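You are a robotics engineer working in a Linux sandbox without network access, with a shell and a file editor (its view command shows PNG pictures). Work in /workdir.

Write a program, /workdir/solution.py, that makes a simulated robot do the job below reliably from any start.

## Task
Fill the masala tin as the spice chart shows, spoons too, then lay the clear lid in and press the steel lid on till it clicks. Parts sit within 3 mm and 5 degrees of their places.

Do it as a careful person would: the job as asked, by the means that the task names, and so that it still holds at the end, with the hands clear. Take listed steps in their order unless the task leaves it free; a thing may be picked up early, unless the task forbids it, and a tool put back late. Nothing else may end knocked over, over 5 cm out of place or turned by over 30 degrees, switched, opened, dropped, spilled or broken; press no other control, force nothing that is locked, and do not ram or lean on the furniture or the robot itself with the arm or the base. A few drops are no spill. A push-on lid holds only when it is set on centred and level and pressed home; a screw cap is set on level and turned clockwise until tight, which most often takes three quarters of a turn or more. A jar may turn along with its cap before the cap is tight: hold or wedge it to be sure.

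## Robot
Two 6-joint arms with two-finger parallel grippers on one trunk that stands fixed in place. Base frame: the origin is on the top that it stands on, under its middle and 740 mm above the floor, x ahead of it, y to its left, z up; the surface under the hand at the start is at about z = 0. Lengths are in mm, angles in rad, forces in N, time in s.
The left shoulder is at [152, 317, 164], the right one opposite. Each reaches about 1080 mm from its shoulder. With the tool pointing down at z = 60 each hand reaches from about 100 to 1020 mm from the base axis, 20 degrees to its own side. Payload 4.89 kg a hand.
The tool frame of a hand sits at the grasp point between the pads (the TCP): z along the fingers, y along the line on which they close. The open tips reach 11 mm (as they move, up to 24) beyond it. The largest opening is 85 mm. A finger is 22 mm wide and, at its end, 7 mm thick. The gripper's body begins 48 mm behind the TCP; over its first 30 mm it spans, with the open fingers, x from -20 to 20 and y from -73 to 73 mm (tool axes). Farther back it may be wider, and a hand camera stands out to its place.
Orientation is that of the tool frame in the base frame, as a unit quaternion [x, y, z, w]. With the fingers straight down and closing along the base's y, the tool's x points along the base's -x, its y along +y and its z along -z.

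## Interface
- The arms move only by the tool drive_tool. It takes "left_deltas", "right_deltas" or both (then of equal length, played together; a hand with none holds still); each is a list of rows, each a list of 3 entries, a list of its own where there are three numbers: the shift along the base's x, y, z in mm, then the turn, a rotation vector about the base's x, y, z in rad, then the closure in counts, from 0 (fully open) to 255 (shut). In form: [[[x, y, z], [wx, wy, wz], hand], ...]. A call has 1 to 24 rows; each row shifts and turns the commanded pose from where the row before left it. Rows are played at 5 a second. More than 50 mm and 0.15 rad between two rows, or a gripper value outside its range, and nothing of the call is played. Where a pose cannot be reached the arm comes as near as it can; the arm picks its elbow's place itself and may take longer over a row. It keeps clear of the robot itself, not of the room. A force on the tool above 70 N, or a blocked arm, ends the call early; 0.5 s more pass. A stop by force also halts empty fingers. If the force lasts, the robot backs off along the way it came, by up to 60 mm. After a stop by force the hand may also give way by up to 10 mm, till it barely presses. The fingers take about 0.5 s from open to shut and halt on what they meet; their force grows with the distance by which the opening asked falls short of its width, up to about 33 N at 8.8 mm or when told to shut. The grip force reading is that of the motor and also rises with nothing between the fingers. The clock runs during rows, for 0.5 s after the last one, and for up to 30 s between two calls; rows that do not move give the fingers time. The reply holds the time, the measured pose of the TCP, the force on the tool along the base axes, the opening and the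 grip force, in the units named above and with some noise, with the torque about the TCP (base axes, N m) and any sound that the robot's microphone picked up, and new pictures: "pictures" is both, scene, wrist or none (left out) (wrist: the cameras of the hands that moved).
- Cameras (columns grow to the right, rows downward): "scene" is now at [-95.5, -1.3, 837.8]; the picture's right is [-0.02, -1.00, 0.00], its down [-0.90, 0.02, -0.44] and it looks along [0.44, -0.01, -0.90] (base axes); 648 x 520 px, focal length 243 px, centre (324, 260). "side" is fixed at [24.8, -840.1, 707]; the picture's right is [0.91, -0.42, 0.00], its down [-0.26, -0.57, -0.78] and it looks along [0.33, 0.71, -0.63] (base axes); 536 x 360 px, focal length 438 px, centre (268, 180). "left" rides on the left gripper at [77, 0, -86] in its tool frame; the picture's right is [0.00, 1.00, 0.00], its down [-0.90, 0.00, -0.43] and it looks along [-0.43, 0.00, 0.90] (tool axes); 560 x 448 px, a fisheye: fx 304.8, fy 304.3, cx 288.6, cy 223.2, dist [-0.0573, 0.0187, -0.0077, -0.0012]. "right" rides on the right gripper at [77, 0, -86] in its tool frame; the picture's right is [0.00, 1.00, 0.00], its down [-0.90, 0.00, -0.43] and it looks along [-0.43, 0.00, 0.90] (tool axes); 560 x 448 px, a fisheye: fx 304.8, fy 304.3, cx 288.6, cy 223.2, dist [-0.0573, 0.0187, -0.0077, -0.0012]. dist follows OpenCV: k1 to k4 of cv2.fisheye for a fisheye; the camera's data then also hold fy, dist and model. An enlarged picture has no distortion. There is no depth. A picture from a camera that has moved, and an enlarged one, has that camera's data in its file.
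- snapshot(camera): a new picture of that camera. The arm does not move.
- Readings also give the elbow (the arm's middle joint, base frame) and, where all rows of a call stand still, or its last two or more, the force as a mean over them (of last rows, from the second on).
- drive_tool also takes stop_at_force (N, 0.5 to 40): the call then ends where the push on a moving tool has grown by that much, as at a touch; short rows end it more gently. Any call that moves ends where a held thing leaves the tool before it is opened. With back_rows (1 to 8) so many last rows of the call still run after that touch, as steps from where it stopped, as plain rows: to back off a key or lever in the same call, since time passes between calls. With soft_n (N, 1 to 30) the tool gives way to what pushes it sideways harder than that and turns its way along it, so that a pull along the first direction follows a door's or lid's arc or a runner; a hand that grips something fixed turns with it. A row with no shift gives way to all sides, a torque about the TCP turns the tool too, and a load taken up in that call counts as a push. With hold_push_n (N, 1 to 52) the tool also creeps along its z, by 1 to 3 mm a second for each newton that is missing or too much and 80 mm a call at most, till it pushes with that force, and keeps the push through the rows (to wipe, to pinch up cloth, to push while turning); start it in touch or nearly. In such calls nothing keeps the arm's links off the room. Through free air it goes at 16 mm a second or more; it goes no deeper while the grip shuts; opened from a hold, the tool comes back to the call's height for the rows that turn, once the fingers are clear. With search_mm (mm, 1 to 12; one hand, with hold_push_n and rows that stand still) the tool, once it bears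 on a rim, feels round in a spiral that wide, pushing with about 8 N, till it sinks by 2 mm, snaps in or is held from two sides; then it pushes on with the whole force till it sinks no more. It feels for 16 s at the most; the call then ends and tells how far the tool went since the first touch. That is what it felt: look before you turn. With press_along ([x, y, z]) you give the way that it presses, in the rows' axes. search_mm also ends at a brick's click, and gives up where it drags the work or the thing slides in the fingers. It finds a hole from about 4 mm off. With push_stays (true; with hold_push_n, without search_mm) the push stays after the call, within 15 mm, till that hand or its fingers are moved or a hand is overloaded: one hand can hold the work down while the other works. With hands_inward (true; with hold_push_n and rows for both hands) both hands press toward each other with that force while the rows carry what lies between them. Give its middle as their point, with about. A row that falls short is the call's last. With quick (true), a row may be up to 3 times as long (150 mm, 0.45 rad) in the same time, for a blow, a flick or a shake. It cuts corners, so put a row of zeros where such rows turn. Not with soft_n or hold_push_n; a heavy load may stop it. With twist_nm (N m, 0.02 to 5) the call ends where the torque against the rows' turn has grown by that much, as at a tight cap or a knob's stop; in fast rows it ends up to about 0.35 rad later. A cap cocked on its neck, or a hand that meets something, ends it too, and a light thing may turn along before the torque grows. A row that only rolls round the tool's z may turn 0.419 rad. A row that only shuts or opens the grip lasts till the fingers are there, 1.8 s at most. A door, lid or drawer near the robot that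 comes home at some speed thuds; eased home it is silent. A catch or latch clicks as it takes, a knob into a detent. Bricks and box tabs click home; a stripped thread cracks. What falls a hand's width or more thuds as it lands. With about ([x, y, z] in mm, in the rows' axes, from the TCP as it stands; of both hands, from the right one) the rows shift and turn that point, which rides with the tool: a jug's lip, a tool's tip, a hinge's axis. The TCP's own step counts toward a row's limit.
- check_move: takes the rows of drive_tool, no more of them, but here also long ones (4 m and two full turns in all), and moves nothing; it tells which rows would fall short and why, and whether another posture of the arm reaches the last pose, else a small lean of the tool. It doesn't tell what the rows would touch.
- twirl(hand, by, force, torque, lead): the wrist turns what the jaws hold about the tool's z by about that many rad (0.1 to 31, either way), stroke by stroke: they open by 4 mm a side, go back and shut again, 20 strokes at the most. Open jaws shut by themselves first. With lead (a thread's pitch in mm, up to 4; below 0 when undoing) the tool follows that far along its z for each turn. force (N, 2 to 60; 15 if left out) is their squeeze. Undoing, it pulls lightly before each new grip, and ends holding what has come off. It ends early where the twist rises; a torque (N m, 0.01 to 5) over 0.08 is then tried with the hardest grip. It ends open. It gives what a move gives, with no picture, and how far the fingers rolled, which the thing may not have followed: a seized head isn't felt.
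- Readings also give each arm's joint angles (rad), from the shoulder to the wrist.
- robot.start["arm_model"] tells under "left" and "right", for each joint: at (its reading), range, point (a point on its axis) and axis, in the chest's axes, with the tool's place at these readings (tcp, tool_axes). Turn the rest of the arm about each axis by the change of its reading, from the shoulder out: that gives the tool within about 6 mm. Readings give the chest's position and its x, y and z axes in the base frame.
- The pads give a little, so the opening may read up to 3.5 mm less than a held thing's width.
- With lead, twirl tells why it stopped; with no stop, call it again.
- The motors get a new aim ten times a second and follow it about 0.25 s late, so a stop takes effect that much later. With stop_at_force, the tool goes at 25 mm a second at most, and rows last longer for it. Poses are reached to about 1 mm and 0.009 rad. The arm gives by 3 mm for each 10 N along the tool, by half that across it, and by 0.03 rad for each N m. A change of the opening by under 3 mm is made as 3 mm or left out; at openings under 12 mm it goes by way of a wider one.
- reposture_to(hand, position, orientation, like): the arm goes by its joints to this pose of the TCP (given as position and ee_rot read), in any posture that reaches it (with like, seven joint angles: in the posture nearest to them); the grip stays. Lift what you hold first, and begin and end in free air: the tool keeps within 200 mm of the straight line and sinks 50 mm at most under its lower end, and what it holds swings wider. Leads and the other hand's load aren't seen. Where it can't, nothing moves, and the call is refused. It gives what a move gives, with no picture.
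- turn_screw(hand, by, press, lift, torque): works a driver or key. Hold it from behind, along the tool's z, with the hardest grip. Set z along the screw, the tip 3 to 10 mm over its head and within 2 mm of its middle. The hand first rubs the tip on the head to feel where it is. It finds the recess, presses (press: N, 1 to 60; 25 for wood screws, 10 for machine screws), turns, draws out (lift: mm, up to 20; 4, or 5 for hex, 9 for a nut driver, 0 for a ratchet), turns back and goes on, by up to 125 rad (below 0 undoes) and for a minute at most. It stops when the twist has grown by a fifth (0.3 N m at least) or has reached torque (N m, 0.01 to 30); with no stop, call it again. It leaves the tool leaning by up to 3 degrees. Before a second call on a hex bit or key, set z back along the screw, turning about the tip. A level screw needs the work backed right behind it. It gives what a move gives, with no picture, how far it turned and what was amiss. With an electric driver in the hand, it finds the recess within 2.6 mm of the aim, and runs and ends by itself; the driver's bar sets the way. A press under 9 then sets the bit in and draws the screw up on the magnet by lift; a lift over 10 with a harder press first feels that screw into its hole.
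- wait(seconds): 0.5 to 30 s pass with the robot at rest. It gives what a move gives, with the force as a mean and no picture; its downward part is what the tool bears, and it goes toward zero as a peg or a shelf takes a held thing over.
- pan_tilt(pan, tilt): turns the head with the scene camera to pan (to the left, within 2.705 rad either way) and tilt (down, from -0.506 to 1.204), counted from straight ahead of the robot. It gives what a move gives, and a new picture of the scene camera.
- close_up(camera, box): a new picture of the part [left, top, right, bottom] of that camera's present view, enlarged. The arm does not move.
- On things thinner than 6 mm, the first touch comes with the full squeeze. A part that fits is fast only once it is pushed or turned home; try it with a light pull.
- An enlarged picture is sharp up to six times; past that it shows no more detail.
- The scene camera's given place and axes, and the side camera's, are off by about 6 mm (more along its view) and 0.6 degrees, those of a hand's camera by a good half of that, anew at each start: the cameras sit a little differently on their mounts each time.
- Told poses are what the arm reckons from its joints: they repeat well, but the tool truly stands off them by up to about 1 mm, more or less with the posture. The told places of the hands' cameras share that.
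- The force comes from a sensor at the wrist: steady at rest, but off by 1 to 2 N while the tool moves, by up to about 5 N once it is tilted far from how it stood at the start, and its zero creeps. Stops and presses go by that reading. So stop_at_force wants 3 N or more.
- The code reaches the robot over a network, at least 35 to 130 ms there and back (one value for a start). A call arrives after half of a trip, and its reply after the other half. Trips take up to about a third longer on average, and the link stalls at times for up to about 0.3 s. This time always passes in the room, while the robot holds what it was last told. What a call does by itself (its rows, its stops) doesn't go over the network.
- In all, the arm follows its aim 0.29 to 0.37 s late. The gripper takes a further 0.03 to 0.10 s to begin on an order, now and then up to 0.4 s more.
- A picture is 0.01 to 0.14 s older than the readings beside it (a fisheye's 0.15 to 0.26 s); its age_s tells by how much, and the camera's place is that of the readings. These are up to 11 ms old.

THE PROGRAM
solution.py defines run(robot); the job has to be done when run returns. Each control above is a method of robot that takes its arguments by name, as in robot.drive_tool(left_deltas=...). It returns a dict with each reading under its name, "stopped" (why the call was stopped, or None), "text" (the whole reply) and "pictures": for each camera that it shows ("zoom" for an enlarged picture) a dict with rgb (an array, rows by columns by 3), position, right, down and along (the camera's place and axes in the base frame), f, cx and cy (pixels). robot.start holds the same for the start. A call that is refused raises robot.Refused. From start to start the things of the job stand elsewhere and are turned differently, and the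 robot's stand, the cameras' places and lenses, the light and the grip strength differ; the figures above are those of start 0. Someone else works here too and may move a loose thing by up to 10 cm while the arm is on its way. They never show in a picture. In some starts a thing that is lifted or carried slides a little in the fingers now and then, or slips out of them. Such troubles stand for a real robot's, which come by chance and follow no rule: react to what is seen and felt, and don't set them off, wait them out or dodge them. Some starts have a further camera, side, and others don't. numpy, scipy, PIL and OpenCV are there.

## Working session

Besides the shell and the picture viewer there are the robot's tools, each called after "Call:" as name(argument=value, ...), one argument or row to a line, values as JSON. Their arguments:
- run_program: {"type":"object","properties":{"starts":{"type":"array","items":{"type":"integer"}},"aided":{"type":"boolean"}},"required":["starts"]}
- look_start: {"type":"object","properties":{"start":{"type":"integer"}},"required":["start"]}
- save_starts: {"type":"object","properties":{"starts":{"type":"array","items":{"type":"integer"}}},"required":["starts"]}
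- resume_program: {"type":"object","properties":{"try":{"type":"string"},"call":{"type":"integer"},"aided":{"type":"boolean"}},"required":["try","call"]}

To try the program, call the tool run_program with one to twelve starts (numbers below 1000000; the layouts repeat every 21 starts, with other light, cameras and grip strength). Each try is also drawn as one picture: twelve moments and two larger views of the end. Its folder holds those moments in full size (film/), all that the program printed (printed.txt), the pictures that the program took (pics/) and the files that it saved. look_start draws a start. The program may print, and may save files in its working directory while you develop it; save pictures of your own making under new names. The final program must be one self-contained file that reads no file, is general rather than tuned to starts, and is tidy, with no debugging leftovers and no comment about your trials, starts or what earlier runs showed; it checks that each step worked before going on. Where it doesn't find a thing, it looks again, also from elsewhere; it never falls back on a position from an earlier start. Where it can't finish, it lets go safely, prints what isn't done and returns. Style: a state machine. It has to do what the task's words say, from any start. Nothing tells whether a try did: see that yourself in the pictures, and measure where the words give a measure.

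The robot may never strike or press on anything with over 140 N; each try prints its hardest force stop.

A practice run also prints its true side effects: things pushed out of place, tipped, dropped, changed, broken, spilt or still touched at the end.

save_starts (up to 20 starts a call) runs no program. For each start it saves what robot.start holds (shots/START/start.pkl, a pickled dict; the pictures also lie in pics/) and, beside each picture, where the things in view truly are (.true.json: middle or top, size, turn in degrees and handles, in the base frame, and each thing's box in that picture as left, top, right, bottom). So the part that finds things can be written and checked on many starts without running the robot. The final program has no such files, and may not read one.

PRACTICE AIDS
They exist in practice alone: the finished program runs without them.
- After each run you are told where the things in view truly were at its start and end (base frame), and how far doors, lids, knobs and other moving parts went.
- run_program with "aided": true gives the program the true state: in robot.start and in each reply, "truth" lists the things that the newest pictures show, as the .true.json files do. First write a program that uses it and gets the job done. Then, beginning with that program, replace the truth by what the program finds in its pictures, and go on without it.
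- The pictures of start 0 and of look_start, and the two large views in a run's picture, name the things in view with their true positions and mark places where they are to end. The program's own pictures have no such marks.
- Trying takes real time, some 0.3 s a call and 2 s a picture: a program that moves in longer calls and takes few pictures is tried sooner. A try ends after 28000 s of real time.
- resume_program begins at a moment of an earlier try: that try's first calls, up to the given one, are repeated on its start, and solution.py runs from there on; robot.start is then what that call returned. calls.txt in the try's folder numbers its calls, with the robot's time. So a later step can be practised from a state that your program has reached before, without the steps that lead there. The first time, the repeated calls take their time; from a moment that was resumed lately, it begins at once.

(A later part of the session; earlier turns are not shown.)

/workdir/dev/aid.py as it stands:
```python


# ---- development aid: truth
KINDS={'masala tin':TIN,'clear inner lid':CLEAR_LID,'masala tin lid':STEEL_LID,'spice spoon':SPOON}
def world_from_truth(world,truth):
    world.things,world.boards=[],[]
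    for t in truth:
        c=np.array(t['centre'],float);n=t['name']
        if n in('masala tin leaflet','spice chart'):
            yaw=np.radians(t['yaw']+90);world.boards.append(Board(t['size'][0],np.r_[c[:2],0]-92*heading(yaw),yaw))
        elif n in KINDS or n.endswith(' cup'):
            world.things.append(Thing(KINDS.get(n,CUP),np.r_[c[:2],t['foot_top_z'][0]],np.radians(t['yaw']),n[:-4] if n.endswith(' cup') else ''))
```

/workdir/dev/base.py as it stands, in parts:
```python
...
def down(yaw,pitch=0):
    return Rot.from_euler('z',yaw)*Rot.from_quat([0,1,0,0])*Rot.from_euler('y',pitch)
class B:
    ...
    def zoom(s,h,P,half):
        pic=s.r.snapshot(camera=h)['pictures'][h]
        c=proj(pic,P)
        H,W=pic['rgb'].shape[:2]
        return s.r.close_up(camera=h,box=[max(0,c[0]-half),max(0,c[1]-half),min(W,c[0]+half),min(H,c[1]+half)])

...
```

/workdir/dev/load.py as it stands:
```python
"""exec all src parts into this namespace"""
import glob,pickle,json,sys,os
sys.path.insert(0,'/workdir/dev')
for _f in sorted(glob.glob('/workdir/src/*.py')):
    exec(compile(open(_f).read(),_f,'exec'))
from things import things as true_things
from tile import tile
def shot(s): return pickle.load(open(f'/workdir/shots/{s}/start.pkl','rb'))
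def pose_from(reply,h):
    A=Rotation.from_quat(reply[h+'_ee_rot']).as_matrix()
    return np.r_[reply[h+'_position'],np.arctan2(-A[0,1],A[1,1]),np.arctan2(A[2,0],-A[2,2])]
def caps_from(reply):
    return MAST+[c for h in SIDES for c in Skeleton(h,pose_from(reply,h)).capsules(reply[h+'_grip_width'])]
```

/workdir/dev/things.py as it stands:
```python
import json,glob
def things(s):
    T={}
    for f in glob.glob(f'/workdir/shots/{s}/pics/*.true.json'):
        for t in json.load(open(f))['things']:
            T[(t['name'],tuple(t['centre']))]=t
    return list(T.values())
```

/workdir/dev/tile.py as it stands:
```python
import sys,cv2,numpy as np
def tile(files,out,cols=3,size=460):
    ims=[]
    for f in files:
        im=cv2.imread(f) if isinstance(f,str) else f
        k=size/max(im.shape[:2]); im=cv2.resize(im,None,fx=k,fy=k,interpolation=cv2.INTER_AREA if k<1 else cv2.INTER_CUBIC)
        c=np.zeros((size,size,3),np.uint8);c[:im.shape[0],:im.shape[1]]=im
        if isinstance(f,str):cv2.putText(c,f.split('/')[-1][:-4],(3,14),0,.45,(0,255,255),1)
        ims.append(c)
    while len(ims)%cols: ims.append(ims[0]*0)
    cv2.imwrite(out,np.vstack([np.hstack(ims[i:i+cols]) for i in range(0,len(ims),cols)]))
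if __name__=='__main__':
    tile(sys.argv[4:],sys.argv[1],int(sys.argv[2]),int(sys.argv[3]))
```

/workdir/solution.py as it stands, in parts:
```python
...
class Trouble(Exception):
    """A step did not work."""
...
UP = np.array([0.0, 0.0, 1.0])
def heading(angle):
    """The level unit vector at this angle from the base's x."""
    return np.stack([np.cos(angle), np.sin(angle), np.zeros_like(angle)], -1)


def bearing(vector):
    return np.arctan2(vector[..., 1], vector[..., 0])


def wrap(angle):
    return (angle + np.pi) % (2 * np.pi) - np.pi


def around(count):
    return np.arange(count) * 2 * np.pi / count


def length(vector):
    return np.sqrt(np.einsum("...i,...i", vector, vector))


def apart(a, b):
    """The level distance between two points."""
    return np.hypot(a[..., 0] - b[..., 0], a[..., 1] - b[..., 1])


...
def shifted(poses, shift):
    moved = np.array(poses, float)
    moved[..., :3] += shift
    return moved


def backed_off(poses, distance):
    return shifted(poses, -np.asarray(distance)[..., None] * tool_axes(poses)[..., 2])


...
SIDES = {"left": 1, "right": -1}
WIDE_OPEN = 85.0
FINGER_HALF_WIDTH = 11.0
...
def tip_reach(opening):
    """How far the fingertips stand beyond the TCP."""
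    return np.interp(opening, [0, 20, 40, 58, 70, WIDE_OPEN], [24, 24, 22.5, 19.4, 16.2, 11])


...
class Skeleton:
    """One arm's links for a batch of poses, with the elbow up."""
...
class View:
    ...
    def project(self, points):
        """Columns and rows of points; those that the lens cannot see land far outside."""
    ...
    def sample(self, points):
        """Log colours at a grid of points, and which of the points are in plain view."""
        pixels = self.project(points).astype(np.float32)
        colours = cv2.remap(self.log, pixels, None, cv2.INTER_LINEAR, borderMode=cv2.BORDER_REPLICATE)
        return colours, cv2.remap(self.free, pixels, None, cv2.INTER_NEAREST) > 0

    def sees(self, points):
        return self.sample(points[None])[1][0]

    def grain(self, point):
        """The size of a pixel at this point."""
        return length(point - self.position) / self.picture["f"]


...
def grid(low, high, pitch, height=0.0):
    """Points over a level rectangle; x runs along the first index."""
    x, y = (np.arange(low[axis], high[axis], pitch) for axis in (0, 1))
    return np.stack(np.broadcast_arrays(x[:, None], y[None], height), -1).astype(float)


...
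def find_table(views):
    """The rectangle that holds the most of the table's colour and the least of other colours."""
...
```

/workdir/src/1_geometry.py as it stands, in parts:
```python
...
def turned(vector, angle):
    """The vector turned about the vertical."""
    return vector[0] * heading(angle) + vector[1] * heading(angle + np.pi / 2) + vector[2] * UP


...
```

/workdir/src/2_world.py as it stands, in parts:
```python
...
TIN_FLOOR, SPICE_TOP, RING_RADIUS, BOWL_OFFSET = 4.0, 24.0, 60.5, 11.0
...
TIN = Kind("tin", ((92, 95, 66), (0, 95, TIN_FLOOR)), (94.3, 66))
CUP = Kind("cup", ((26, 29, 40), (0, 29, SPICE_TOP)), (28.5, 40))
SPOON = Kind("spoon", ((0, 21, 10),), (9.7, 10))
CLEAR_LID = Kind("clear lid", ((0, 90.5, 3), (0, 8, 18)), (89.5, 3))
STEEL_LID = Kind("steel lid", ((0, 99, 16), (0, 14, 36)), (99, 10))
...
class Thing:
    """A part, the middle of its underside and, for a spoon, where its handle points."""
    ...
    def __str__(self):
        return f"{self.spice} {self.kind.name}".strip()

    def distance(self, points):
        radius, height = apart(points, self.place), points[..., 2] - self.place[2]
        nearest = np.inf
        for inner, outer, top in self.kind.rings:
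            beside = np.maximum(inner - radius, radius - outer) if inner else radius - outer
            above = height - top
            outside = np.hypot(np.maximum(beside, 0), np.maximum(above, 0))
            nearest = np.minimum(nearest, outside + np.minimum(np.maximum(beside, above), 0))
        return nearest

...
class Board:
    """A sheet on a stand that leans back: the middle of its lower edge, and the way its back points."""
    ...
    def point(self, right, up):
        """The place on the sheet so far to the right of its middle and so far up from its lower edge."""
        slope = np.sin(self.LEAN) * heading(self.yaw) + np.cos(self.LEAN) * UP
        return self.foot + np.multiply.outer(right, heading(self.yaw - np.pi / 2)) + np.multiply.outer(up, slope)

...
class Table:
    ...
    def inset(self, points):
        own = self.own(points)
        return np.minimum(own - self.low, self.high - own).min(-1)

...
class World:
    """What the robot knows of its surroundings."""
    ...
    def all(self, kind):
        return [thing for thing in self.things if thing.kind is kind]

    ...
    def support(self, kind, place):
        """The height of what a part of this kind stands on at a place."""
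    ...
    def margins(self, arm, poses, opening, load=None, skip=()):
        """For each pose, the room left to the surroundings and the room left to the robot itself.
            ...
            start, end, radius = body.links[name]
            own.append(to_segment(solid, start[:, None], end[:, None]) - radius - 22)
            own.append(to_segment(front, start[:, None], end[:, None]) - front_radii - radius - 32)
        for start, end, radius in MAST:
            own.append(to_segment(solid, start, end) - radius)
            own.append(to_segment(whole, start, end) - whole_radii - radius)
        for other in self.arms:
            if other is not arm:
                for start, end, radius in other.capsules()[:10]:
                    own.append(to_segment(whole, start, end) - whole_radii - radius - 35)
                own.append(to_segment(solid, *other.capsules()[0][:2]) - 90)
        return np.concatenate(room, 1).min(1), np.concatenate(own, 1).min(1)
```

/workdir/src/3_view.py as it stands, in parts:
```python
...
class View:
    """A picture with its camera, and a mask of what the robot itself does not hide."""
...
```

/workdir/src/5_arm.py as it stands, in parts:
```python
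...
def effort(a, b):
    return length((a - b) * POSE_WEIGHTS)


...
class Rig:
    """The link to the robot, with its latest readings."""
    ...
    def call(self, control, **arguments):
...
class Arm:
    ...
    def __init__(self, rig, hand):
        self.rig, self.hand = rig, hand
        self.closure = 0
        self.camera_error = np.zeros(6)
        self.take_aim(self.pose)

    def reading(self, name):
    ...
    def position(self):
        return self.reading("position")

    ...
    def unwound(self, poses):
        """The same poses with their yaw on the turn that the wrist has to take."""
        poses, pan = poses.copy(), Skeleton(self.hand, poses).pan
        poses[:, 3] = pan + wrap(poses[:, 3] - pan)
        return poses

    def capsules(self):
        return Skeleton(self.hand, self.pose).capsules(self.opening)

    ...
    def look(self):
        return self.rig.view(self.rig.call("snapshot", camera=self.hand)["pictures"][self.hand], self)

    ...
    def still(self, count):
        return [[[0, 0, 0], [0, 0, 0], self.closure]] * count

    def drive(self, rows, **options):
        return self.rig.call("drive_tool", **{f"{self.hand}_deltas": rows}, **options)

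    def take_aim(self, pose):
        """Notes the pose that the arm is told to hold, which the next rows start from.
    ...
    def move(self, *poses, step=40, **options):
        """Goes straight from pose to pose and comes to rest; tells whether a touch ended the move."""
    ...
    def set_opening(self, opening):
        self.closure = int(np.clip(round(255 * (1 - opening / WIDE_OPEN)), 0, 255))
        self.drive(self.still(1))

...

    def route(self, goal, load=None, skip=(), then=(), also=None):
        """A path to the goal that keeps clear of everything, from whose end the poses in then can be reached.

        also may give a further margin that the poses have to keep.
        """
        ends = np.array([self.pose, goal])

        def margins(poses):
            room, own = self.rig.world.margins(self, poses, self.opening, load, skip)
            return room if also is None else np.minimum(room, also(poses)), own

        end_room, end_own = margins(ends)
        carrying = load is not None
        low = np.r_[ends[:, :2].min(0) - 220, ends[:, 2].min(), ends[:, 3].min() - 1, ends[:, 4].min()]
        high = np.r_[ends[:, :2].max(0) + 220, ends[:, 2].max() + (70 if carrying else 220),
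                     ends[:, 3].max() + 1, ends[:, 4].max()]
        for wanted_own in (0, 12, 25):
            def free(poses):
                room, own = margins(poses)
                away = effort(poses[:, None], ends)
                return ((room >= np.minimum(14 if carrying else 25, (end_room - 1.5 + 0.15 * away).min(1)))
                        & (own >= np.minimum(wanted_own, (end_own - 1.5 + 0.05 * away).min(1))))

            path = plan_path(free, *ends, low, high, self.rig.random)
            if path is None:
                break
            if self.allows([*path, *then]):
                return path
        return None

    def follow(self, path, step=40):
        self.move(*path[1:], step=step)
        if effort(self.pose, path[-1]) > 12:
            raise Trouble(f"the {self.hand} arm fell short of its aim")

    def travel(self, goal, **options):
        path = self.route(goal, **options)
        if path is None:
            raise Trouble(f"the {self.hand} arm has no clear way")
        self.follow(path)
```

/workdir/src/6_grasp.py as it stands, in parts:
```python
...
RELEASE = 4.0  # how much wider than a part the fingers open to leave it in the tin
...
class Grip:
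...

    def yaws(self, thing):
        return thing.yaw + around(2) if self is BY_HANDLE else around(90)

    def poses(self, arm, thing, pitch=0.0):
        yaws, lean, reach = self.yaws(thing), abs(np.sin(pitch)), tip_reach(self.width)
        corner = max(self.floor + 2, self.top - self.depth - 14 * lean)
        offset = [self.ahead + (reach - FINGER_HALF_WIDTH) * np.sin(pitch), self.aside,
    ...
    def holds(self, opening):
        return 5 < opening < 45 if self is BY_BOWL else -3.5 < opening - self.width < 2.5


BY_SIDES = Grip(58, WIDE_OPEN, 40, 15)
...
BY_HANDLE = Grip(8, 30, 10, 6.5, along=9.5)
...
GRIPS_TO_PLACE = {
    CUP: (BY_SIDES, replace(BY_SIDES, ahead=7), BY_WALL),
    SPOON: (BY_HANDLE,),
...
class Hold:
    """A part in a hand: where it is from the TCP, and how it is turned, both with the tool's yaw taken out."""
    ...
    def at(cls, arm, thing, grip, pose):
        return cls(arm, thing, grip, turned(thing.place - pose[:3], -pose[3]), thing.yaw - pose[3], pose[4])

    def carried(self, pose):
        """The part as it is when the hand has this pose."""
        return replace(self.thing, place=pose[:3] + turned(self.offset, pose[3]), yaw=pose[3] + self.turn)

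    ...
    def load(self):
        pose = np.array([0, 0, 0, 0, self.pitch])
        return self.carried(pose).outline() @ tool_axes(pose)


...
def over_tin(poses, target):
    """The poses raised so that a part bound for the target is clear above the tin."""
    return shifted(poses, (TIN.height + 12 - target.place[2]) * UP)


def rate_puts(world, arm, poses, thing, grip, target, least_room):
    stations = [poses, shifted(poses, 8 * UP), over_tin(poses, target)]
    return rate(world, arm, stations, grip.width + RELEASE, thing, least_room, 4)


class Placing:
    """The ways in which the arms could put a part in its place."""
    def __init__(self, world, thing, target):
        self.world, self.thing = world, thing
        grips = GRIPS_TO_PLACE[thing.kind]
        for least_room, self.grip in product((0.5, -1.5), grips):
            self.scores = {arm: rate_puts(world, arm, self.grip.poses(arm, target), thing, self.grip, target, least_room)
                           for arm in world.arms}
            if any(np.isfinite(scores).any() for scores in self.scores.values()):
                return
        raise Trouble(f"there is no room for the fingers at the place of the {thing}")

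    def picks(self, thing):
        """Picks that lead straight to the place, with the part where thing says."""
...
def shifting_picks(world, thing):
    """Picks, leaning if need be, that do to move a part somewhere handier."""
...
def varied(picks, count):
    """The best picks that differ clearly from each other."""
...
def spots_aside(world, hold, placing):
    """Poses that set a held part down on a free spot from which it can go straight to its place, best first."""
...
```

```bash
cd /workdir; python3 - <<'E'
s=open('src/6_grasp.py').read()
s=s.replace("else around(90)","else around(120)").replace("replace(BY_SIDES, ahead=7)","replace(BY_SIDES, ahead=7.5)")
s=s.replace("product((0.5, -1.5), grips)","product((0.0, -2.0), grips)")
open('src/6_grasp.py','w').write(s)
s=open('src/2_world.py').read()
s=s.replace("other.capsules()[:10]","other.at_rest[:10]").replace("other.capsules()[0][:2]","other.at_rest[0][:2]")
open('src/2_world.py','w').write(s)
s=open('src/5_arm.py').read()
s=s.replace('''        self.camera_error = np.zeros(6)
''','''        self.camera_error = np.zeros(6)
        self.rest, self.at_rest = self.pose, self.capsules()
''')
s+='''
    def choose_rest(self):
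        """Moves high up and off to its own side, where it waits while the other arm works."""
        side = SIDES[self.hand]
        poses = self.unwound(np.array([[*([60, 420 * side, 400] + radius * heading(side * angle)), side * angle, 0]
                                       for radius, angle in product((330, 400), np.arange(-0.5, 1.0, 0.1))]))
        room, own = self.rig.world.margins(self, poses, WIDE_OPEN)
        self.rest = poses[np.argmax(np.minimum(room, 60) + np.minimum(own, 10) + 0.1 * np.abs(poses[:, 1]))]
        self.move(shifted(self.pose, (self.rest[2] - self.pose[2]) * UP))
        self.park()
        self.at_rest = self.capsules()

    def park(self):
        if effort(self.pose, self.rest) > 15:
            self.travel(self.rest)
'''
open('src/5_arm.py','w').write(s)
E
cat > src/7_job.py <<'E'


# ---------------------------------------------------------------------------------- the job

COUNTS = {TIN: 1, CUP: 7, SPOON: 2, CLEAR_LID: 1, STEEL_LID: 1}
SLOT_ORDER = (0, 3, 4, 2, 1, 5, 6)  # the leaflet's order; 0 is the middle, then clockwise from the far side


class State(Enum):
    SURVEY = auto()
    READ_CHART = auto()
    SEARCH = auto()
    CALIBRATE = auto()
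    CHOOSE = auto()
    APPROACH = auto()
    GRASP = auto()
    SET_ASIDE = auto()
    PUT = auto()
    INSPECT = auto()
    NUDGE = auto()
    PRESS = auto()
    RECOVER = auto()
    FINISH = auto()


@dataclass(eq=False)
class Step:
    """One part to be put in its place; slot is where that is on the chart."""
    kind: Kind
    spice: str = ""
    slot: int = 0
    thing: Thing = None
    tries: Counter = field(default_factory=Counter)

    def __str__(self):
        return f"{self.spice} {self.kind.name}".strip()


class Job:
    """The state machine. Each state is the method of its name, and returns the next state."""

    def __init__(self, robot):
        self.rig = Rig(robot)
        self.world = self.rig.world
        self.arm = self.world.arms[0]
        self.steps, self.step = [], None
        self.pattern_yaw = 0.0
        self.calibrated = self.closed = False
        self.placing = self.pick = self.hold = None
        self.last_seen = None
        self.troubles = []

    def run(self):
        state = State.SURVEY
        for _ in range(600):
            if state is State.FINISH:
                break
            try:
                state = getattr(self, state.name.lower())()
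            except Trouble as trouble:
                print(f"{state.name.lower()}: {trouble}")
                self.troubles.append(trouble)
                state = State.RECOVER if len(self.troubles) < 25 else State.FINISH
        self.finish()

    # What is where

    @property
    def tin(self):
        return self.world.all(TIN)[0]

    def contents(self):
        held = self.hold and self.hold.thing
        return [thing for thing in self.world.things if thing.kind is not TIN and thing is not held
                and thing.place[2] > 0 and apart(thing.place, self.tin.place) < TIN.radius]

    def missing(self):
        return [kind for kind, count in COUNTS.items() if len(self.world.all(kind)) < count]

    def target(self, step):
        place = self.tin.place + (RING_RADIUS if step.slot else 0) * heading(self.pattern_yaw - (step.slot - 1) * np.pi / 3)
        place[2] = {CUP: TIN_FLOOR, SPOON: TIN_FLOOR + SPICE_TOP}.get(step.kind) or self.world.support(step.kind, place)
        return Thing(step.kind, place, self.pattern_yaw - np.pi / 2, step.spice)

    def is_placed(self, step):
        """Whether a step's part is in its place; the margin widens once it has been corrected a few times."""
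        if step.thing is None or step.thing.place[2] == 0:
            return False
        target = self.target(step)
        patience = min(step.tries["nudge"] + max(step.tries["put"] - 1, 0), 3) / 3
        margin = {CUP: 1.4, SPOON: 1.6}.get(step.kind, 2.0)
        askew = step.kind is SPOON and abs(wrap(step.thing.yaw - target.yaw)) > np.radians(3 + 1.5 * patience)
        return apart(step.thing.place, target.place) < margin + (2.7 - margin) * patience and not askew

    def use(self, arm):
        """Makes this the working arm, with the other one out of its way."""
        if arm is not self.arm:
            self.arm.park()
            self.arm = arm

    def look_at(self, aim, distance, arms=None, turn=None):
        """Brings a hand over a point and returns its view; turn asks for a turn of the wrist."""
        yaws, pitches = np.array(list(product(around(24), np.radians([0, 20, -20, 35, -35, 50])))).T
        sight = np.linspace([77, 0, -60], [0, 0, distance], 12)[:-3]
        options = []
        for arm in arms or self.world.arms:
            poses = arm.unwound(backed_off(np.column_stack([np.tile(aim, (len(yaws), 1)), yaws, pitches]), distance))
            room, own = self.world.margins(arm, poses, WIDE_OPEN)
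            own = np.minimum(own, self.world.margins(arm, poses, WIDE_OPEN, sight)[1] + 10)
            twist = Skeleton(arm.hand, poses).pan - poses[:, 3]
            costs = 400 * np.abs(pitches) + (0.2 * effort(poses, arm.pose) if turn is None else 90 * np.abs(twist - turn))
            options += [(cost + 60 * (arm is not self.arm), arm, pose)
                        for cost, pose, fits in zip(costs, poses, (room > 12) & (own > 0)) if fits]
        for _, arm, pose in sorted(options, key=lambda option: option[0])[:4]:
            self.use(arm)
            path = arm.route(pose)
            if path:
                arm.follow(path)
                if arm.opening < WIDE_OPEN - 5:
                    arm.set_opening(WIDE_OPEN)
                return arm.look()
        return None

    def scene_close_up(self, scene, points):
        """The scene camera's enlarged view of these points."""
        pixels, size = scene.project(points), scene.free.shape[::-1]
        pixels = np.clip(pixels[np.abs(pixels).max(1) < 9000], 0, size)
        if not len(pixels) or np.ptp(pixels, axis=0).min() < 20:
            return None
        box = [*pixels.min(0).tolist(), *pixels.max(0).tolist()]
        return self.rig.view(self.rig.call("close_up", camera="scene", box=box)["pictures"]["zoom"])

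    def scene(self, pan=0.0, tilt=1.15):
        return self.rig.view(self.rig.call("pan_tilt", pan=pan, tilt=tilt)["pictures"]["scene"])

    def note_tin(self, view):
        """Measures the tin and what is in it; returns those of them that were not found."""
        tin, contents = self.tin, self.contents()
        found = measure(view, tin) or refind(view, self.world, tin)
        if found is None:
            return [tin]
        for thing in contents:
            thing.place = thing.place + found.place - tin.place
        tin.place = found.place
        covered = [thing for thing in contents if thing.kind in (CLEAR_LID, STEEL_LID)]
        unseen = []
        for thing in covered[-1:] or contents:
            found = measure(view, thing)
            if found is None:
                unseen.append(thing)
            else:
                thing.place, thing.yaw = found.place, found.yaw
        return unseen

    def forget(self, thing):
        self.last_seen = thing.place
        self.world.things.remove(thing)
        for step in self.steps:
            if step.thing is thing:
                step.thing = None

    # The states

    def survey(self):
        """Finds the table and its walls, and clears the arms away from the view."""
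        self.world.table = find_table([self.scene()])
        for arm in self.world.arms:
            arm.set_opening(WIDE_OPEN)
            arm.choose_rest()
        self.world.table = find_table([self.scene(0.5), self.scene()])
        self.pattern_yaw = self.world.table.yaw
        return State.READ_CHART

    def read_chart(self):
        """Finds the two boards and turns the chart into the list of steps."""
        for pan in (self.world.table.yaw, self.world.table.yaw - 0.4, self.world.table.yaw + 0.4):
            scene = self.scene(pan, 0.9)
            self.world.boards = find_boards(scene, self.world.table)
            if not self.world.boards:
                continue
            self.world.table.reach_under(self.world.boards)
            chart = self.world.boards[0]
            view = self.scene_close_up(scene, chart.corners(25))
            reading = view and read_chart(view, chart)
            if reading:
                spices, with_spoon = reading
                self.steps = ([Step(CUP, spices[slot], slot) for slot in SLOT_ORDER]
                              + [Step(SPOON, spices[slot], slot) for slot in with_spoon]
                              + [Step(CLEAR_LID), Step(STEEL_LID)])
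                return State.SEARCH
        raise Trouble("the spice chart could not be read")

    def search(self):
        """Looks over the table until every part is accounted for."""
        cells = grid([-120, -760], [680, 800], 20)
        wanted = (self.world.table.inset(cells) > 20) & (length(cells) > 80)
        for board in self.world.boards:
            wanted &= board.distance(cells) > 20
        for side in SIDES.values():
            wanted &= apart(cells, np.array([60, 420 * side])) > 115
        weight = np.exp(-apart(cells, np.array([280, 0]) if self.last_seen is None else self.last_seen)
                        / (500 if self.last_seen is None else 120))

        def take_in(view):
            if view is not None:
                take_stock(view, self.world, self.missing())
                seen = view.sample(cells)[1] & view.sample(cells + 40 * UP)[1] & (view.grain(cells) < 2)
                unseen[ndimage.binary_erosion(seen, iterations=2, border_value=1)] = False

        unseen = wanted.copy()
        if not self.calibrated:
            scene = self.scene()
            for y in (-300, 0, 300):
                take_in(self.scene_close_up(scene, grid([-60, y - 260], [641, y + 261], 20).reshape(-1, 3)))
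            for arm in self.world.arms:
                take_in(arm.look())
        for distance in (220, 150):
            for _ in range(14):
                if not self.missing():
                    name_cups(self.world)
                    return State.CHOOSE if self.calibrated else State.CALIBRATE
                if not unseen.any():
                    break
                need = ndimage.gaussian_filter(unseen * weight, 3) * unseen
                aim = cells[np.unravel_index(np.argmax(need), need.shape)]
                take_in(self.look_at(aim, distance))
                unseen[apart(cells, aim) < 50] = False
            unseen = wanted.copy()
        print("Not found:", ", ".join(kind.name for kind in self.missing()))
        return State.FINISH

    def calibrate(self):
        """Learns how each hand's camera sits on its mount, from views of the tin's rim from all sides."""
        for arm in sorted(self.world.arms, key=lambda arm: arm is not self.arm):
            arm.camera_error, sightings = np.zeros(6), []
            for turn, distance in ((2.2, 150), (1.1, 60), (0, 170), (-1.1, 60), (-2.2, 110)):
                view = self.look_at(self.tin.place + TIN.height * UP, distance, [arm], turn)
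                if view is not None and not self.note_tin(view):
                    sightings.append((view, arm.axes, replace(self.tin)))
            arm.camera_error = fit_camera(sightings)
        self.calibrated = True
        return State.CHOOSE

    def choose(self):
        """Takes the first step that is not done."""
        if self.missing():
            return State.SEARCH
        self.bind_parts()
        lidded = any(step.kind is CLEAR_LID and step.thing in self.contents() for step in self.steps)
        open_steps = [step for step in self.steps[-2 if lidded else 0:] if not self.is_placed(step)]
        if not open_steps:
            return State.PRESS
        self.step = step = open_steps[0]
        if step.tries["put"] > 7 or step.tries["nudge"] > 7 or step.tries["approach"] > 24:
            return State.FINISH
        if step.kind is CUP and step.thing in self.contents() and apart(step.thing.place, self.target(step).place) < 15:
            return State.NUDGE
        return State.APPROACH

    def bind_parts(self):
        for step in self.steps:
            if step.kind is CUP:
                step.thing = next(cup for cup in self.world.all(CUP) if cup.spice == step.spice)
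            elif step.thing is None:
                spare = [thing for thing in self.world.all(step.kind) if all(thing is not each.thing for each in self.steps)]
                step.thing = min(spare, key=lambda thing: apart(thing.place, self.target(step).place))

    def approach(self):
        """Brings the open hand just over the part, and checks that the part is where it was."""
        thing = self.step.thing
        self.step.tries["approach"] += 1
        self.placing = Placing(self.world, thing, self.target(self.step))
        self.pick, path = self.reachable(self.placing.picks(thing)) or self.reachable(
            shifting_picks(self.world, thing)) or (None, None)
        if self.pick is None:
            raise Trouble(f"the {thing} is out of reach")
        arm, grip = self.arm, self.pick.grip
        arm.follow(path)
        arm.set_opening(self.pick.opening)
        for _ in range(3):
            before, view = replace(thing), arm.look()
            found = measure(view, thing) or refind(view, self.world, thing)
            if found is None:
                self.forget(thing)
                return State.SEARCH
            thing.place, thing.yaw = found.place, found.yaw
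            take_stock(view, self.world, skip=[thing])
            turn = wrap(thing.yaw - before.yaw) if grip is BY_HANDLE else 0.0
            if apart(thing.place, before.place) > 12 or abs(turn) > 0.3:
                return State.CHOOSE
            self.pick.pose = grip.poses(arm, thing, self.pick.pose[4], self.pick.pose[3:4] + turn)[0]
            if apart(thing.place, before.place) < 3 and abs(turn) < 0.1:
                name_cups(self.world)
                return State.GRASP if thing.kind is not CUP or thing.spice == self.step.spice else State.CHOOSE
            arm.move(grip.hover(self.pick.pose))
        return State.CHOOSE

    def reachable(self, picks):
        """The best pick that its arm has a way to, with that way."""
        for pick in varied(picks, 6):
            self.use(pick.arm)
            path = pick.arm.route(pick.grip.hover(pick.pose), then=[pick.pose, shifted(pick.pose, 14 * UP)],
                                  opening=max(pick.opening, pick.arm.opening))
            if path:
                return pick, path
        return None

    def grasp(self):
        """Lowers the fingers round the part, shuts them if it is between them, and lifts it a little."""
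        arm, pick, thing = self.arm, self.pick, self.pick.thing
        hover = pick.grip.hover(pick.pose)
        if arm.move(hover, pick.pose, step=5, stop_at_force=6) and effort(arm.pose, pick.pose) > 3:
            arm.move(hover)
            raise Trouble(f"the fingers met something on the way to the {thing}")
        found = measure(arm.look(), thing)
        if found is None or apart(found.place, thing.place) > 2.5:
            arm.move(hover)
            return State.APPROACH
        arm.set_opening(0)
        if not pick.grip.holds(arm.opening):
            arm.set_opening(pick.opening)
            arm.move(hover)
            raise Trouble(f"the fingers did not close on the {thing}")
        self.hold = Hold.at(arm, thing, pick.grip, arm.pose)
        arm.move(shifted(arm.pose, 14 * UP), step=7)
        return State.PUT if pick.direct else State.SET_ASIDE

    def check_hold(self, view):
        """Measures how the part lies in the hand; tells whether that is still much as it was taken."""
        hold, pose = self.hold, self.arm.pose
        found = measure_held(view, hold.carried(pose)) if hold.grip.holds(self.arm.opening) else None
        if found is None:
            return False
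        taken = Hold.at(self.arm, hold.thing, hold.grip, self.pick.pose)
        self.hold = replace(Hold.at(self.arm, found, hold.grip, pose), thing=hold.thing)
        return length(self.hold.offset - taken.offset) < 4

    def carry(self, goal, then):
        """Takes the held part to a pose, if it can without passing over other loose parts."""
        hold = self.hold
        loose = [thing for thing in self.world.things
                 if thing is not hold.thing and apart(thing.place, self.tin.place) > TIN.radius]

        def beside_loose_parts(poses):
            places = poses[:, :3] + turned(hold.offset, poses[:, 3])
            return np.min([apart(places, thing.place) - thing.kind.radius for thing in loose], 0) - hold.thing.kind.radius + 14

        options = dict(load=hold.load(), skip=[hold.thing], then=then)
        path = loose and self.arm.route(goal, also=beside_loose_parts, **options) or self.arm.route(goal, **options)
        if path:
            self.arm.follow(path, step=22)
        return bool(path)

    def lower(self, pose):
        """Lowers the held part until it bears on something; returns how far short of the pose that was."""
        self.arm.move(shifted(pose, -4 * UP), step=3, stop_at_force=4)
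        return self.arm.position[2] - pose[2]

    def let_go(self, opening):
        thing, found = self.hold.thing, self.hold.carried(self.arm.pose)
        self.arm.set_opening(opening)
        thing.place, thing.yaw = np.r_[found.place[:2], self.world.support(thing.kind, found.place)], found.yaw
        self.hold = None

    def set_aside(self):
        """Puts the held part on a free spot, to be taken again with a better grip."""
        hold = self.hold
        for _, pose in zip(range(5), spots_aside(self.world, hold, self.placing)):
            if self.carry(shifted(pose, 14 * UP), [pose, hold.grip.hover(pose)]):
                self.lower(shifted(pose, -10 * UP))
                self.let_go(hold.grip.opening)
                self.arm.move(hold.grip.hover(self.arm.pose))
                return State.APPROACH
        raise Trouble(f"there is no free spot for the {hold.thing}")

    def put_poses(self, yaws=None):
        """The poses that leave the held part in its place, best first."""
        hold, target = self.hold, self.target(self.step)
        if hold.thing.kind is SPOON:
            yaws = np.array([target.yaw - hold.turn])
        poses = hold.poses(target.place, around(240) if yaws is None else yaws)
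        scores = rate_puts(self.world, self.arm, poses, hold.thing, hold.grip, target, -2.5)
        scores -= 0.4 * np.abs(poses[:, 3] - self.arm.pose[3])
        return [poses[index] for index in np.argsort(-scores) if np.isfinite(scores[index])]

    def put(self):
        """Carries the part over its place, lines it up by sight, and sets it down."""
        arm, step = self.arm, self.step
        step.tries["put"] += 1
        if not self.check_hold(arm.look()):
            return State.SET_ASIDE
        for pose in self.put_poses()[:60:15]:
            if self.carry(over_tin(pose, self.target(step)), [pose]):
                break
        else:
            return State.SET_ASIDE
        for _ in range(4):
            view = arm.look()
            self.note_tin(view)
            poses = self.check_hold(view) and self.put_poses(pose[3] + np.radians(np.arange(-8, 9)))
            if not poses:
                return State.SET_ASIDE
            pose, above = poses[0], over_tin(poses[0], self.target(step))
            lined_up = effort(above, arm.pose) < 8
            arm.move(above)
            if lined_up:
                if self.lower(pose) < 2.5 + 8 * (step.kind is STEEL_LID):
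                    self.let_go(self.hold.grip.width + RELEASE)
                    arm.move(shifted(arm.pose, 20 * UP), step=8)
                    return State.INSPECT
                arm.move(above, step=15)
        return State.SET_ASIDE

    def inspect(self):
        """Looks at the tin from above and measures everything in it."""
        arm = self.arm
        arm.move(shifted(arm.pose, max(0, TIN.height + 55 - arm.pose[2]) * UP))
        for turn in (None, 1.2, -1.2):
            view = self.look_at(self.tin.place + TIN.height * UP, 75, [arm], turn)
            unseen = self.note_tin(view) if view is not None else [self.tin]
            if not unseen:
                return State.CHOOSE
        for thing in unseen:
            self.forget(thing)
        return State.SEARCH

    def nudge(self):
        """Slides a cup in the tin to its place by spreading the fingertips inside it."""
        step, cup, target = self.step, self.step.thing, self.target(self.step)
        step.tries["nudge"] += 1
        spread = 2 * (np.sqrt(CUP.rings[0][0] ** 2 - FINGER_HALF_WIDTH ** 2) - 7) + 0.8
        height = (CUP.height - 5.5 + tip_reach(spread)) * UP
        for arm, turn in product(sorted(self.world.arms, key=lambda arm: arm is not self.arm), (0.5, -0.5)):
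            yaw = bearing(target.place - cup.place) + turn * np.pi
            start, end = arm.unwound(np.array([[*(thing.place + height), yaw, 0] for thing in (cup, target)]))
            above = shifted(start, 45 * UP)
            if self.world.margins(arm, np.array([above, start, end]), spread)[1].min() < 0:
                continue
            self.use(arm)
            path = arm.route(above, then=[start, end])
            if path:
                arm.follow(path)
                arm.set_opening(20)
                if not arm.move(start, step=5, stop_at_force=5):
                    arm.move(end, step=3)
                    arm.set_opening(spread)
                    arm.set_opening(24)
                return State.INSPECT
        raise Trouble(f"the {cup} is out of reach")

    def press(self):
        """Presses on the steel lid's knob with the shut fingers until the lid clicks home."""
        self.step = step = self.steps[-1]
        step.tries["press"] += 1
        if step.tries["press"] > 4:
            return State.FINISH
        arm = self.arm
        knob = arm.unwound(np.array([[*(step.thing.place + (STEEL_LID.height + tip_reach(0)) * UP), arm.pose[3], 0]]))[0]
        above = shifted(knob, 25 * UP)
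        arm.set_opening(0)
        arm.travel(above)
        arm.move(shifted(knob, -8 * UP), step=3, stop_at_force=4)
        reply = arm.drive(arm.still(20), hold_push_n=50)
        self.closed = "click" in reply["text"]
        arm.take_aim(arm.pose)
        arm.move(above)
        return State.FINISH if self.closed else State.INSPECT

    def recover(self):
        """Gets the hand into a known state after something went wrong."""
        arm, hold = self.arm, self.hold
        if not self.steps:
            return State.SURVEY if len(self.troubles) < 3 else State.FINISH
        if hold and hold.grip.holds(arm.opening):
            return State.SET_ASIDE
        if hold:
            hold.thing.place = hold.carried(arm.pose).place
            self.forget(hold.thing)
            self.hold = None
        if arm.pose[2] < 110:
            arm.move(backed_off(arm.pose, (110 - arm.pose[2]) / np.cos(arm.pose[4])), step=15)
        return State.CHOOSE if self.calibrated else State.SEARCH

    def finish(self):
        """Leaves the hands empty and clear, and tells what is not done."""
        try:
            if self.hold:
                self.lower(shifted(self.arm.pose, -self.hold.carried(self.arm.pose).place[2] * UP))
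                self.let_go(self.hold.grip.width + 2 * RELEASE)
                self.arm.move(backed_off(self.arm.pose, 50), step=15)
            self.arm.park()
        except Trouble as trouble:
            print(f"The hand could not be cleared: {trouble}")
        if self.closed:
            print("The tin is filled and closed.")
        elif self.steps and not self.missing():
            left = [f"place the {step}" for step in self.steps if not self.is_placed(step)]
            print("Not done:", ", ".join(left + ["press the steel lid on"]))
        else:
            print("Not done: the tin is not filled and closed.")


def run(robot):
    Job(robot).run()
E
python3 - <<'E'
s=open('/workdir/src/6_grasp.py').read()
s=s.replace('''    def yaws(self, thing):
        return thing.yaw + around(2) if self is BY_HANDLE else around(120)

    def poses(self, arm, thing, pitch=0.0):
        yaws, lean, reach = self.yaws(thing), abs(np.sin(pitch)), tip_reach(self.width)
''','''    def poses(self, arm, thing, pitch=0.0, yaws=None):
        if yaws is None:
            yaws = thing.yaw + around(2) if self is BY_HANDLE else around(120)
        lean, reach = abs(np.sin(pitch)), tip_reach(self.width)
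''')
open('/workdir/src/6_grasp.py','w').write(s)
s=open('/workdir/src/5_arm.py').read()
s=s.replace("then=(), also=None):","then=(), also=None, opening=None):").replace("margins(self, poses, self.opening, load, skip)","margins(self, poses, opening or self.opening, load, skip)")
open('/workdir/src/5_arm.py','w').write(s)
s=open('/workdir/src/2_world.py').read()
s=s.replace('''    def distance(self, points):
        deep,''','''    def corners(self, margin=0.0):
        right, top = self.width / 2 + margin, self.HEIGHT / np.cos(self.LEAN) + margin
        return self.point(np.array([-right, right, right, -right]), np.array([-margin, -margin, top, top]))

    def distance(self, points):
        deep,''')
s=s.replace('''    def distance(self, points):
        """To the walls''','''    def reach_under(self, boards):
        """Widens the top to where boards that hide it stand."""
        self.high = np.max([self.high] + [self.own(board.corners()).max(0) for board in boards], 0)

    def distance(self, points):
        """To the walls''')
open('/workdir/src/2_world.py','w').write(s)
E
cat > dev/log.py <<'E'


# ---- development logging
import pickle,time
np.set_printoptions(suppress=True,precision=1,linewidth=200)
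LOG=dict(views=[],job=None,state='',n=0,truth={})
_call=Rig.call
def _logged_call(self,control,**a):
    r=_call(self,control,**a);LOG['n']+=1
    if isinstance(r,dict):
        if r.get('truth') and r.get('pictures'):LOG['now']=r['truth']
        if control=='drive_tool' and ('hold_push_n' in a or any(w in r['text'] for w in('click','thud','sound','heard'))):print('   TEXT',[l for l in r['text'].split('\n') if not l.startswith(('left_','right_','chest','head','time'))][:6])
    return r
Rig.call=_logged_call
_view=Rig.view
def _logged_view(self,picture,arm=None):
    v=_view(self,picture,arm);v.truth=LOG.get('now',[]);j=LOG['job']
    v.index=len(LOG['views'])
    LOG['views'].append(dict(pic={k:(cv2.imencode('.png',x)[1] if k=='rgb' else x) for k,x in picture.items()},truth=v.truth,hand=arm and arm.hand,state=LOG['state'],call=LOG['n'],
        readings={k:x for k,x in self.readings.items() if k.endswith(('position','ee_rot','grip_width'))},err=arm and arm.camera_error.copy(),
        step=str(j.step),held=j.hold and (str(j.hold.thing),j.hold.carried(j.arm.pose).place,j.hold.carried(j.arm.pose).yaw),
        things=[(t.kind.name,t.spice,t.place.copy(),t.yaw) for t in self.world.things],table=self.world.table and (self.world.table.yaw,self.world.table.low,self.world.table.high)))
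    return v
Rig.view=_logged_view
def _wrap_state(name):
    f=getattr(Job,name)
    def g(self):
        LOG['state']=name;t0=time.process_time();n0=LOG['n']
        try:return f(self)
        finally:
            if name!='choose':
                x=''
                if name=='approach' and self.pick:x=f'{self.pick.arm.hand} {self.pick.pose*[1,1,1,57.3,57.3]} w{self.pick.grip.width} a{self.pick.grip.ahead} o{self.pick.opening} direct {self.pick.direct} s{self.pick.score:.0f}'
                if name=='inspect' and self.world.all(TIN):x=' '.join(f'{s.spice[:4]}{s.kind.name[:2]}:{apart(s.thing.place,self.target(s).place):.1f}'+('/%.1fdeg'%np.degrees(wrap(s.thing.yaw-self.target(s).yaw)) if s.kind is SPOON else '') for s in self.steps if s.thing and s.thing.place[2]>0)
                if name=='grasp':x='w %.1f'%self.arm.opening
                print(f"[{n0}] t{self.rig.readings['time_s']:.0f} cpu{time.process_time()-t0:.1f} {name} {self.step} {x}")
    setattr(Job,name,g)
for _s in State:_wrap_state(_s.name.lower())
_lower=Job.lower
def _l(self,pose):
    r=_lower(self,pose);print('   lower short %.1f'%r,'xy err',self.arm.position[:2]-pose[:2],'F',self.arm.reading('force'));return r
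Job.lower=_l
_ch=Job.check_hold
def _c(self,view):
    o=self.hold.offset;r=_ch(self,view)
    if not r or length(self.hold.offset-o)>1.5:print('   hold',r,self.hold.offset-o,'w',self.arm.opening)
    return r
Job.check_hold=_c
def run(robot):
    job=LOG['job']=Job(robot)
    try:job.run()
    finally:pickle.dump(LOG['views'],open('views.pkl','wb'))
E
cat > dev/truthy.py <<'E'


# ---- truth in place of vision
def _true(view):
    w=World();world_from_truth(w,view.truth);return w
def _near(view,thing,r):
    c=[t for t in _true(view).things if t.kind is thing.kind and apart(t.place,thing.place)<r]
    return min(c,key=lambda t:apart(t.place,thing.place)) if c else None
def measure(view,thing):
    t=_near(view,thing,8)
    if t is not None:t.place[2]=thing.place[2]
    return t
def measure_held(view,thing):
    for t in view.truth:
        if apart(np.array(t['centre'],float),thing.place)<12 and KINDS.get(t['name'],CUP) is thing.kind and abs(t['centre'][2]-thing.kind.height/2-thing.place[2])<20:
            if t['tilt']>2:print('   true tilt',t['tilt'])
            return Thing(thing.kind,np.array(t['centre'],float)-thing.kind.height/2*UP,np.radians(t['yaw']))
def refind(view,world,thing):
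    c=[t for t in _true(view).things if t.kind is thing.kind and apart(t.place,thing.place)<140 and (t.spice==thing.spice) and not any(o is not thing and o.kind is t.kind and apart(o.place,t.place)<10 for o in world.things)]
    if c:
        c[0].place[2]=world.support(thing.kind,c[0].place);print('   moved',thing,thing.place,c[0].place);return c[0]
def take_stock(view,world,kinds=(),skip=()):
    for t in _true(view).things:
        if t.kind in kinds and not any(o.kind is t.kind and apart(o.place,t.place)<20 for o in world.things) and view.sees(t.place[None])[0]:
            t.place[2]=world.support(t.kind,t.place);world.things.append(t)
def name_cups(world):pass
def find_boards(view,table):
    b=sorted(_true(view).boards,key=lambda b:b.width);return b if len(b)==2 else []
def read_chart(view,board):return ['salt','chilli','coriander','mustard','turmeric','cumin','cardamom'],[1,4]
def fit_camera(s):return np.zeros(6)
E
cat > dev/build.sh <<'E'
#!/bin/bash
# build.sh truth | log | final
cd /workdir
case $1 in
 truth) cat src/*.py dev/aid.py dev/truthy.py dev/log.py > solution.py;;
 log) cat src/*.py dev/log.py $2 > solution.py;;
 final) cat src/*.py > solution.py;;
esac
python3 -m py_compile solution.py && wc -l solution.py
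E
chmod +x dev/build.sh; dev/build.sh truth
```

```text
1480 solution.py
```

Call:
run_program(
  starts=[0],
  aided=true,
)

```text
start 0: the program ran to its end; ended at 48 s after 34 calls; force stops 0; side effects: none; picture: runs/018_start0/film.png
truly, at the start (base frame, mm): masala tin middle [300.0, 27.0, 33.0], turned -90.0 degrees; salt cup middle [454.0, -195.0, 20.0], turned -123.0 degrees; turmeric cup middle [288.0, -204.0, 20.0], turned -134.0 degrees; mustard cup middle [506.0, 125.0, 20.0], turned -104.0 degrees; coriander cup middle [128.0, 239.0, 20.0], turned -9.0 degrees; chilli cup middle [145.0, 83.0, 20.0], turned -47.0 degrees; cardamom cup middle [319.0, 175.0, 20.0], turned 91.0 degrees; cumin cup middle [451.0, -62.0, 20.0], turned -159.0 degrees; spice spoon middle [203.0, -96.0, 5.0], turned -8.0 degrees; spice spoon middle [301.0, 473.0, 5.0], turned -162.0 degrees; clear inner lid middle [331.0, 313.0, 9.0], turned -179.0 degrees; masala tin lid middle [338.0, -436.0, 18.0], turned 4.0 degrees; spice chart middle [625.0, -144.0, 133.0], turned -83.0 degrees; masala tin leaflet middle [662.0, 247.0, 133.0], turned -90.0 degrees
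truly, at the end (base frame, mm): masala tin middle [300.0, 27.0, 33.0], turned -90.0 degrees; salt cup middle [454.0, -195.0, 20.0], turned -123.0 degrees; turmeric cup middle [288.0, -204.0, 20.0], turned -134.0 degrees; mustard cup middle [506.0, 125.0, 20.0], turned -104.0 degrees; coriander cup middle [128.0, 239.0, 20.0], turned -9.0 degrees; chilli cup middle [145.0, 83.0, 20.0], turned -47.0 degrees; cardamom cup middle [319.0, 175.0, 20.0], turned 91.0 degrees; cumin cup middle [451.0, -62.0, 20.0], turned -159.0 degrees; spice spoon middle [203.0, -96.0, 5.0], turned -8.0 degrees; spice spoon middle [301.0, 473.0, 5.0], turned -162.0 degrees; clear inner lid middle [331.0, 313.0, 9.0], turned -179.0 degrees; masala tin lid middle [338.0, -436.0, 18.0], turned 4.0 degrees
[0] t16 cpu0.6 survey None 
[11] t21 cpu0.1 read_chart None 
read_chart: the spice chart could not be read
[14] t21 cpu0.0 recover None 
[14] t30 cpu0.5 survey None 
[21] t34 cpu0.1 read_chart None 
read_chart: the spice chart could not be read
[24] t34 cpu0.0 recover None 
[24] t43 cpu0.5 survey None 
[31] t48 cpu0.1 read_chart None 
read_chart: the spice chart could not be read
[34] t48 cpu0.0 recover None 
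Not done: the tin is not filled and closed.
[34] t48 cpu0.0 finish None
```

```bash
cd /workdir; wc -l src/*.py; ls runs/018_start0; python3 - <<'E'
import pickle
V=pickle.load(open('runs/018_start0/views.pkl','rb'))
for v in V[:6]:print(v['state'],v['call'],len(v['truth']),[t['name'] for t in v['truth'] if 'chart' in t['name'] or 'leaf' in t['name']],v['readings']['left_position'],v['readings']['right_position'])
E
python3 dev/tile.py v/t.png 3 520 $(ls runs/018_start0/pics/*scene.png | sed -n '3,5p')
```

```text
  175 src/1_geometry.py
  171 src/2_world.py
  114 src/3_view.py
  227 src/5_arm.py
  195 src/6_grasp.py
  504 src/7_job.py
 1386 total
calls.txt
film
film.png
pics
printed.txt
solution.py
views.pkl
survey 1 14 ['spice chart', 'masala tin leaflet'] [471.7, 608.3, 286.7] [385.1, 50.9, 324.9]
survey 10 12 [] [290.4, 656.3, 400.2] [309.0, -733.2, 400.2]
survey 11 12 [] [290.3, 656.3, 400.2] [309.0, -733.2, 400.2]
read_chart 12 12 [] [290.4, 656.3, 400.2] [309.0, -733.2, 400.2]
read_chart 13 12 [] [290.4, 656.3, 400.2] [309.0, -733.2, 400.2]
read_chart 14 12 [] [290.4, 656.3, 400.2] [309.0, -733.2, 400.2]
```

View /workdir/v/t.png

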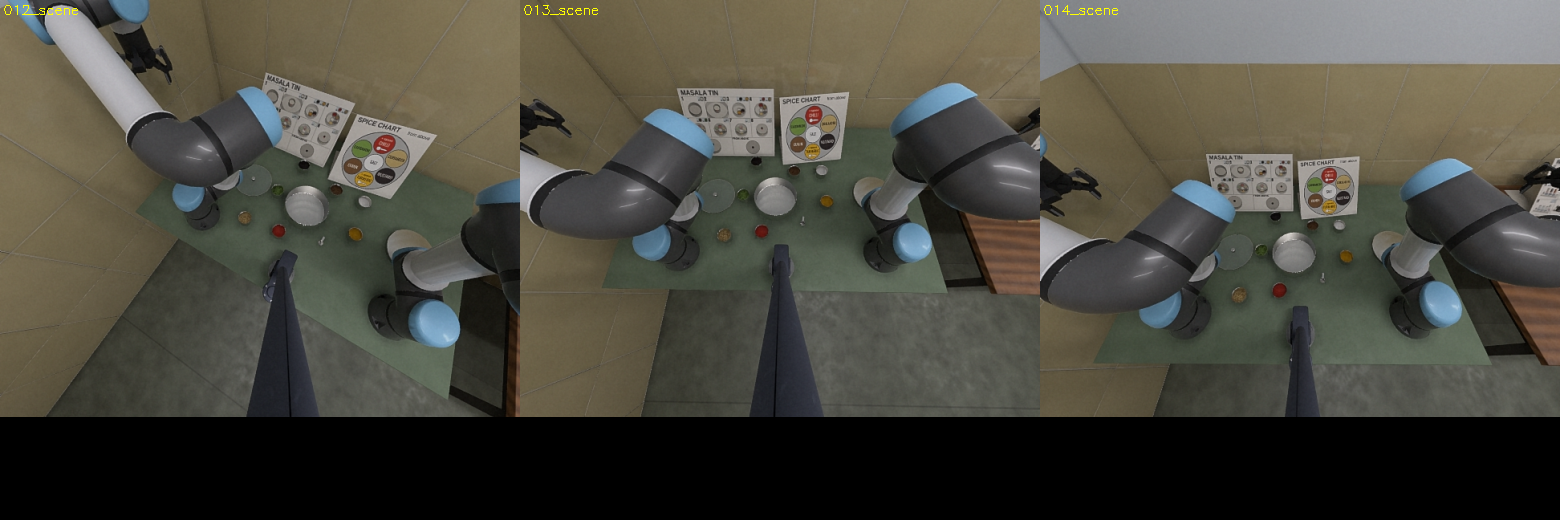

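```bash
cd /workdir; cat > /tmp/t.py <<'E'
import sys;sys.path.insert(0,'dev')
from load import *
P=np.array([t['centre'] for s in range(21) for t in true_things(s) if t['size'][2]<100 and t['centre'][1]>0],float)
B=np.concatenate([Board(t['size'][0],np.r_[t['centre'][:2],0]-92*heading(np.radians(t['yaw']+90)),np.radians(t['yaw']+90)).corners() for s in range(21) for t in true_things(s) if t['size'][0]>400])
pic=shot(0)['pictures']['scene']
for z in(400,500):
  for r in(260,330,400,500):
    o=[]
    for a in(-.2,0,.2,.4,.6,.9):
        p=np.r_[[60,420,z]+r*heading(a),a,0];v=View(pic,Skeleton('left',p).capsules(85))
        o.append('%.2f/%.2f'%(1-v.sees(P).mean(),1-v.sees(B).mean()))
    print(z,r,*o, Skeleton('left',p).links['elbow'][1].round())
E
python3 /tmp/t.py
```

```text
400 260 0.05/0.02 0.08/0.01 0.15/0.00 0.36/0.00 0.52/0.08 0.43/0.23 [[ 28. 176. 510.]]
400 330 0.05/0.08 0.08/0.05 0.16/0.01 0.24/0.07 0.28/0.20 0.19/0.20 [[ 15. 246. 549.]]
400 400 0.07/0.18 0.12/0.08 0.16/0.04 0.16/0.07 0.16/0.11 0.13/0.10 [[ 25. 317. 575.]]
400 500 0.13/0.11 0.16/0.11 0.18/0.05 0.17/0.05 0.16/0.05 0.13/0.01 [[ 57. 414. 589.]]
500 260 0.05/0.04 0.08/0.01 0.21/0.00 0.36/0.10 0.35/0.23 0.21/0.21 [[ 33. 212. 534.]]
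500 330 0.06/0.05 0.13/0.02 0.16/0.01 0.21/0.10 0.21/0.17 0.13/0.15 [[ 23. 278. 563.]]
500 400 0.08/0.05 0.14/0.00 0.16/0.04 0.16/0.05 0.15/0.06 0.12/0.05 [[ 34. 344. 581.]]
500 500 0.14/0.01 0.17/0.01 0.18/0.05 0.17/0.05 0.16/0.02 0.13/0.01 [[ 68. 439. 588.]]
```

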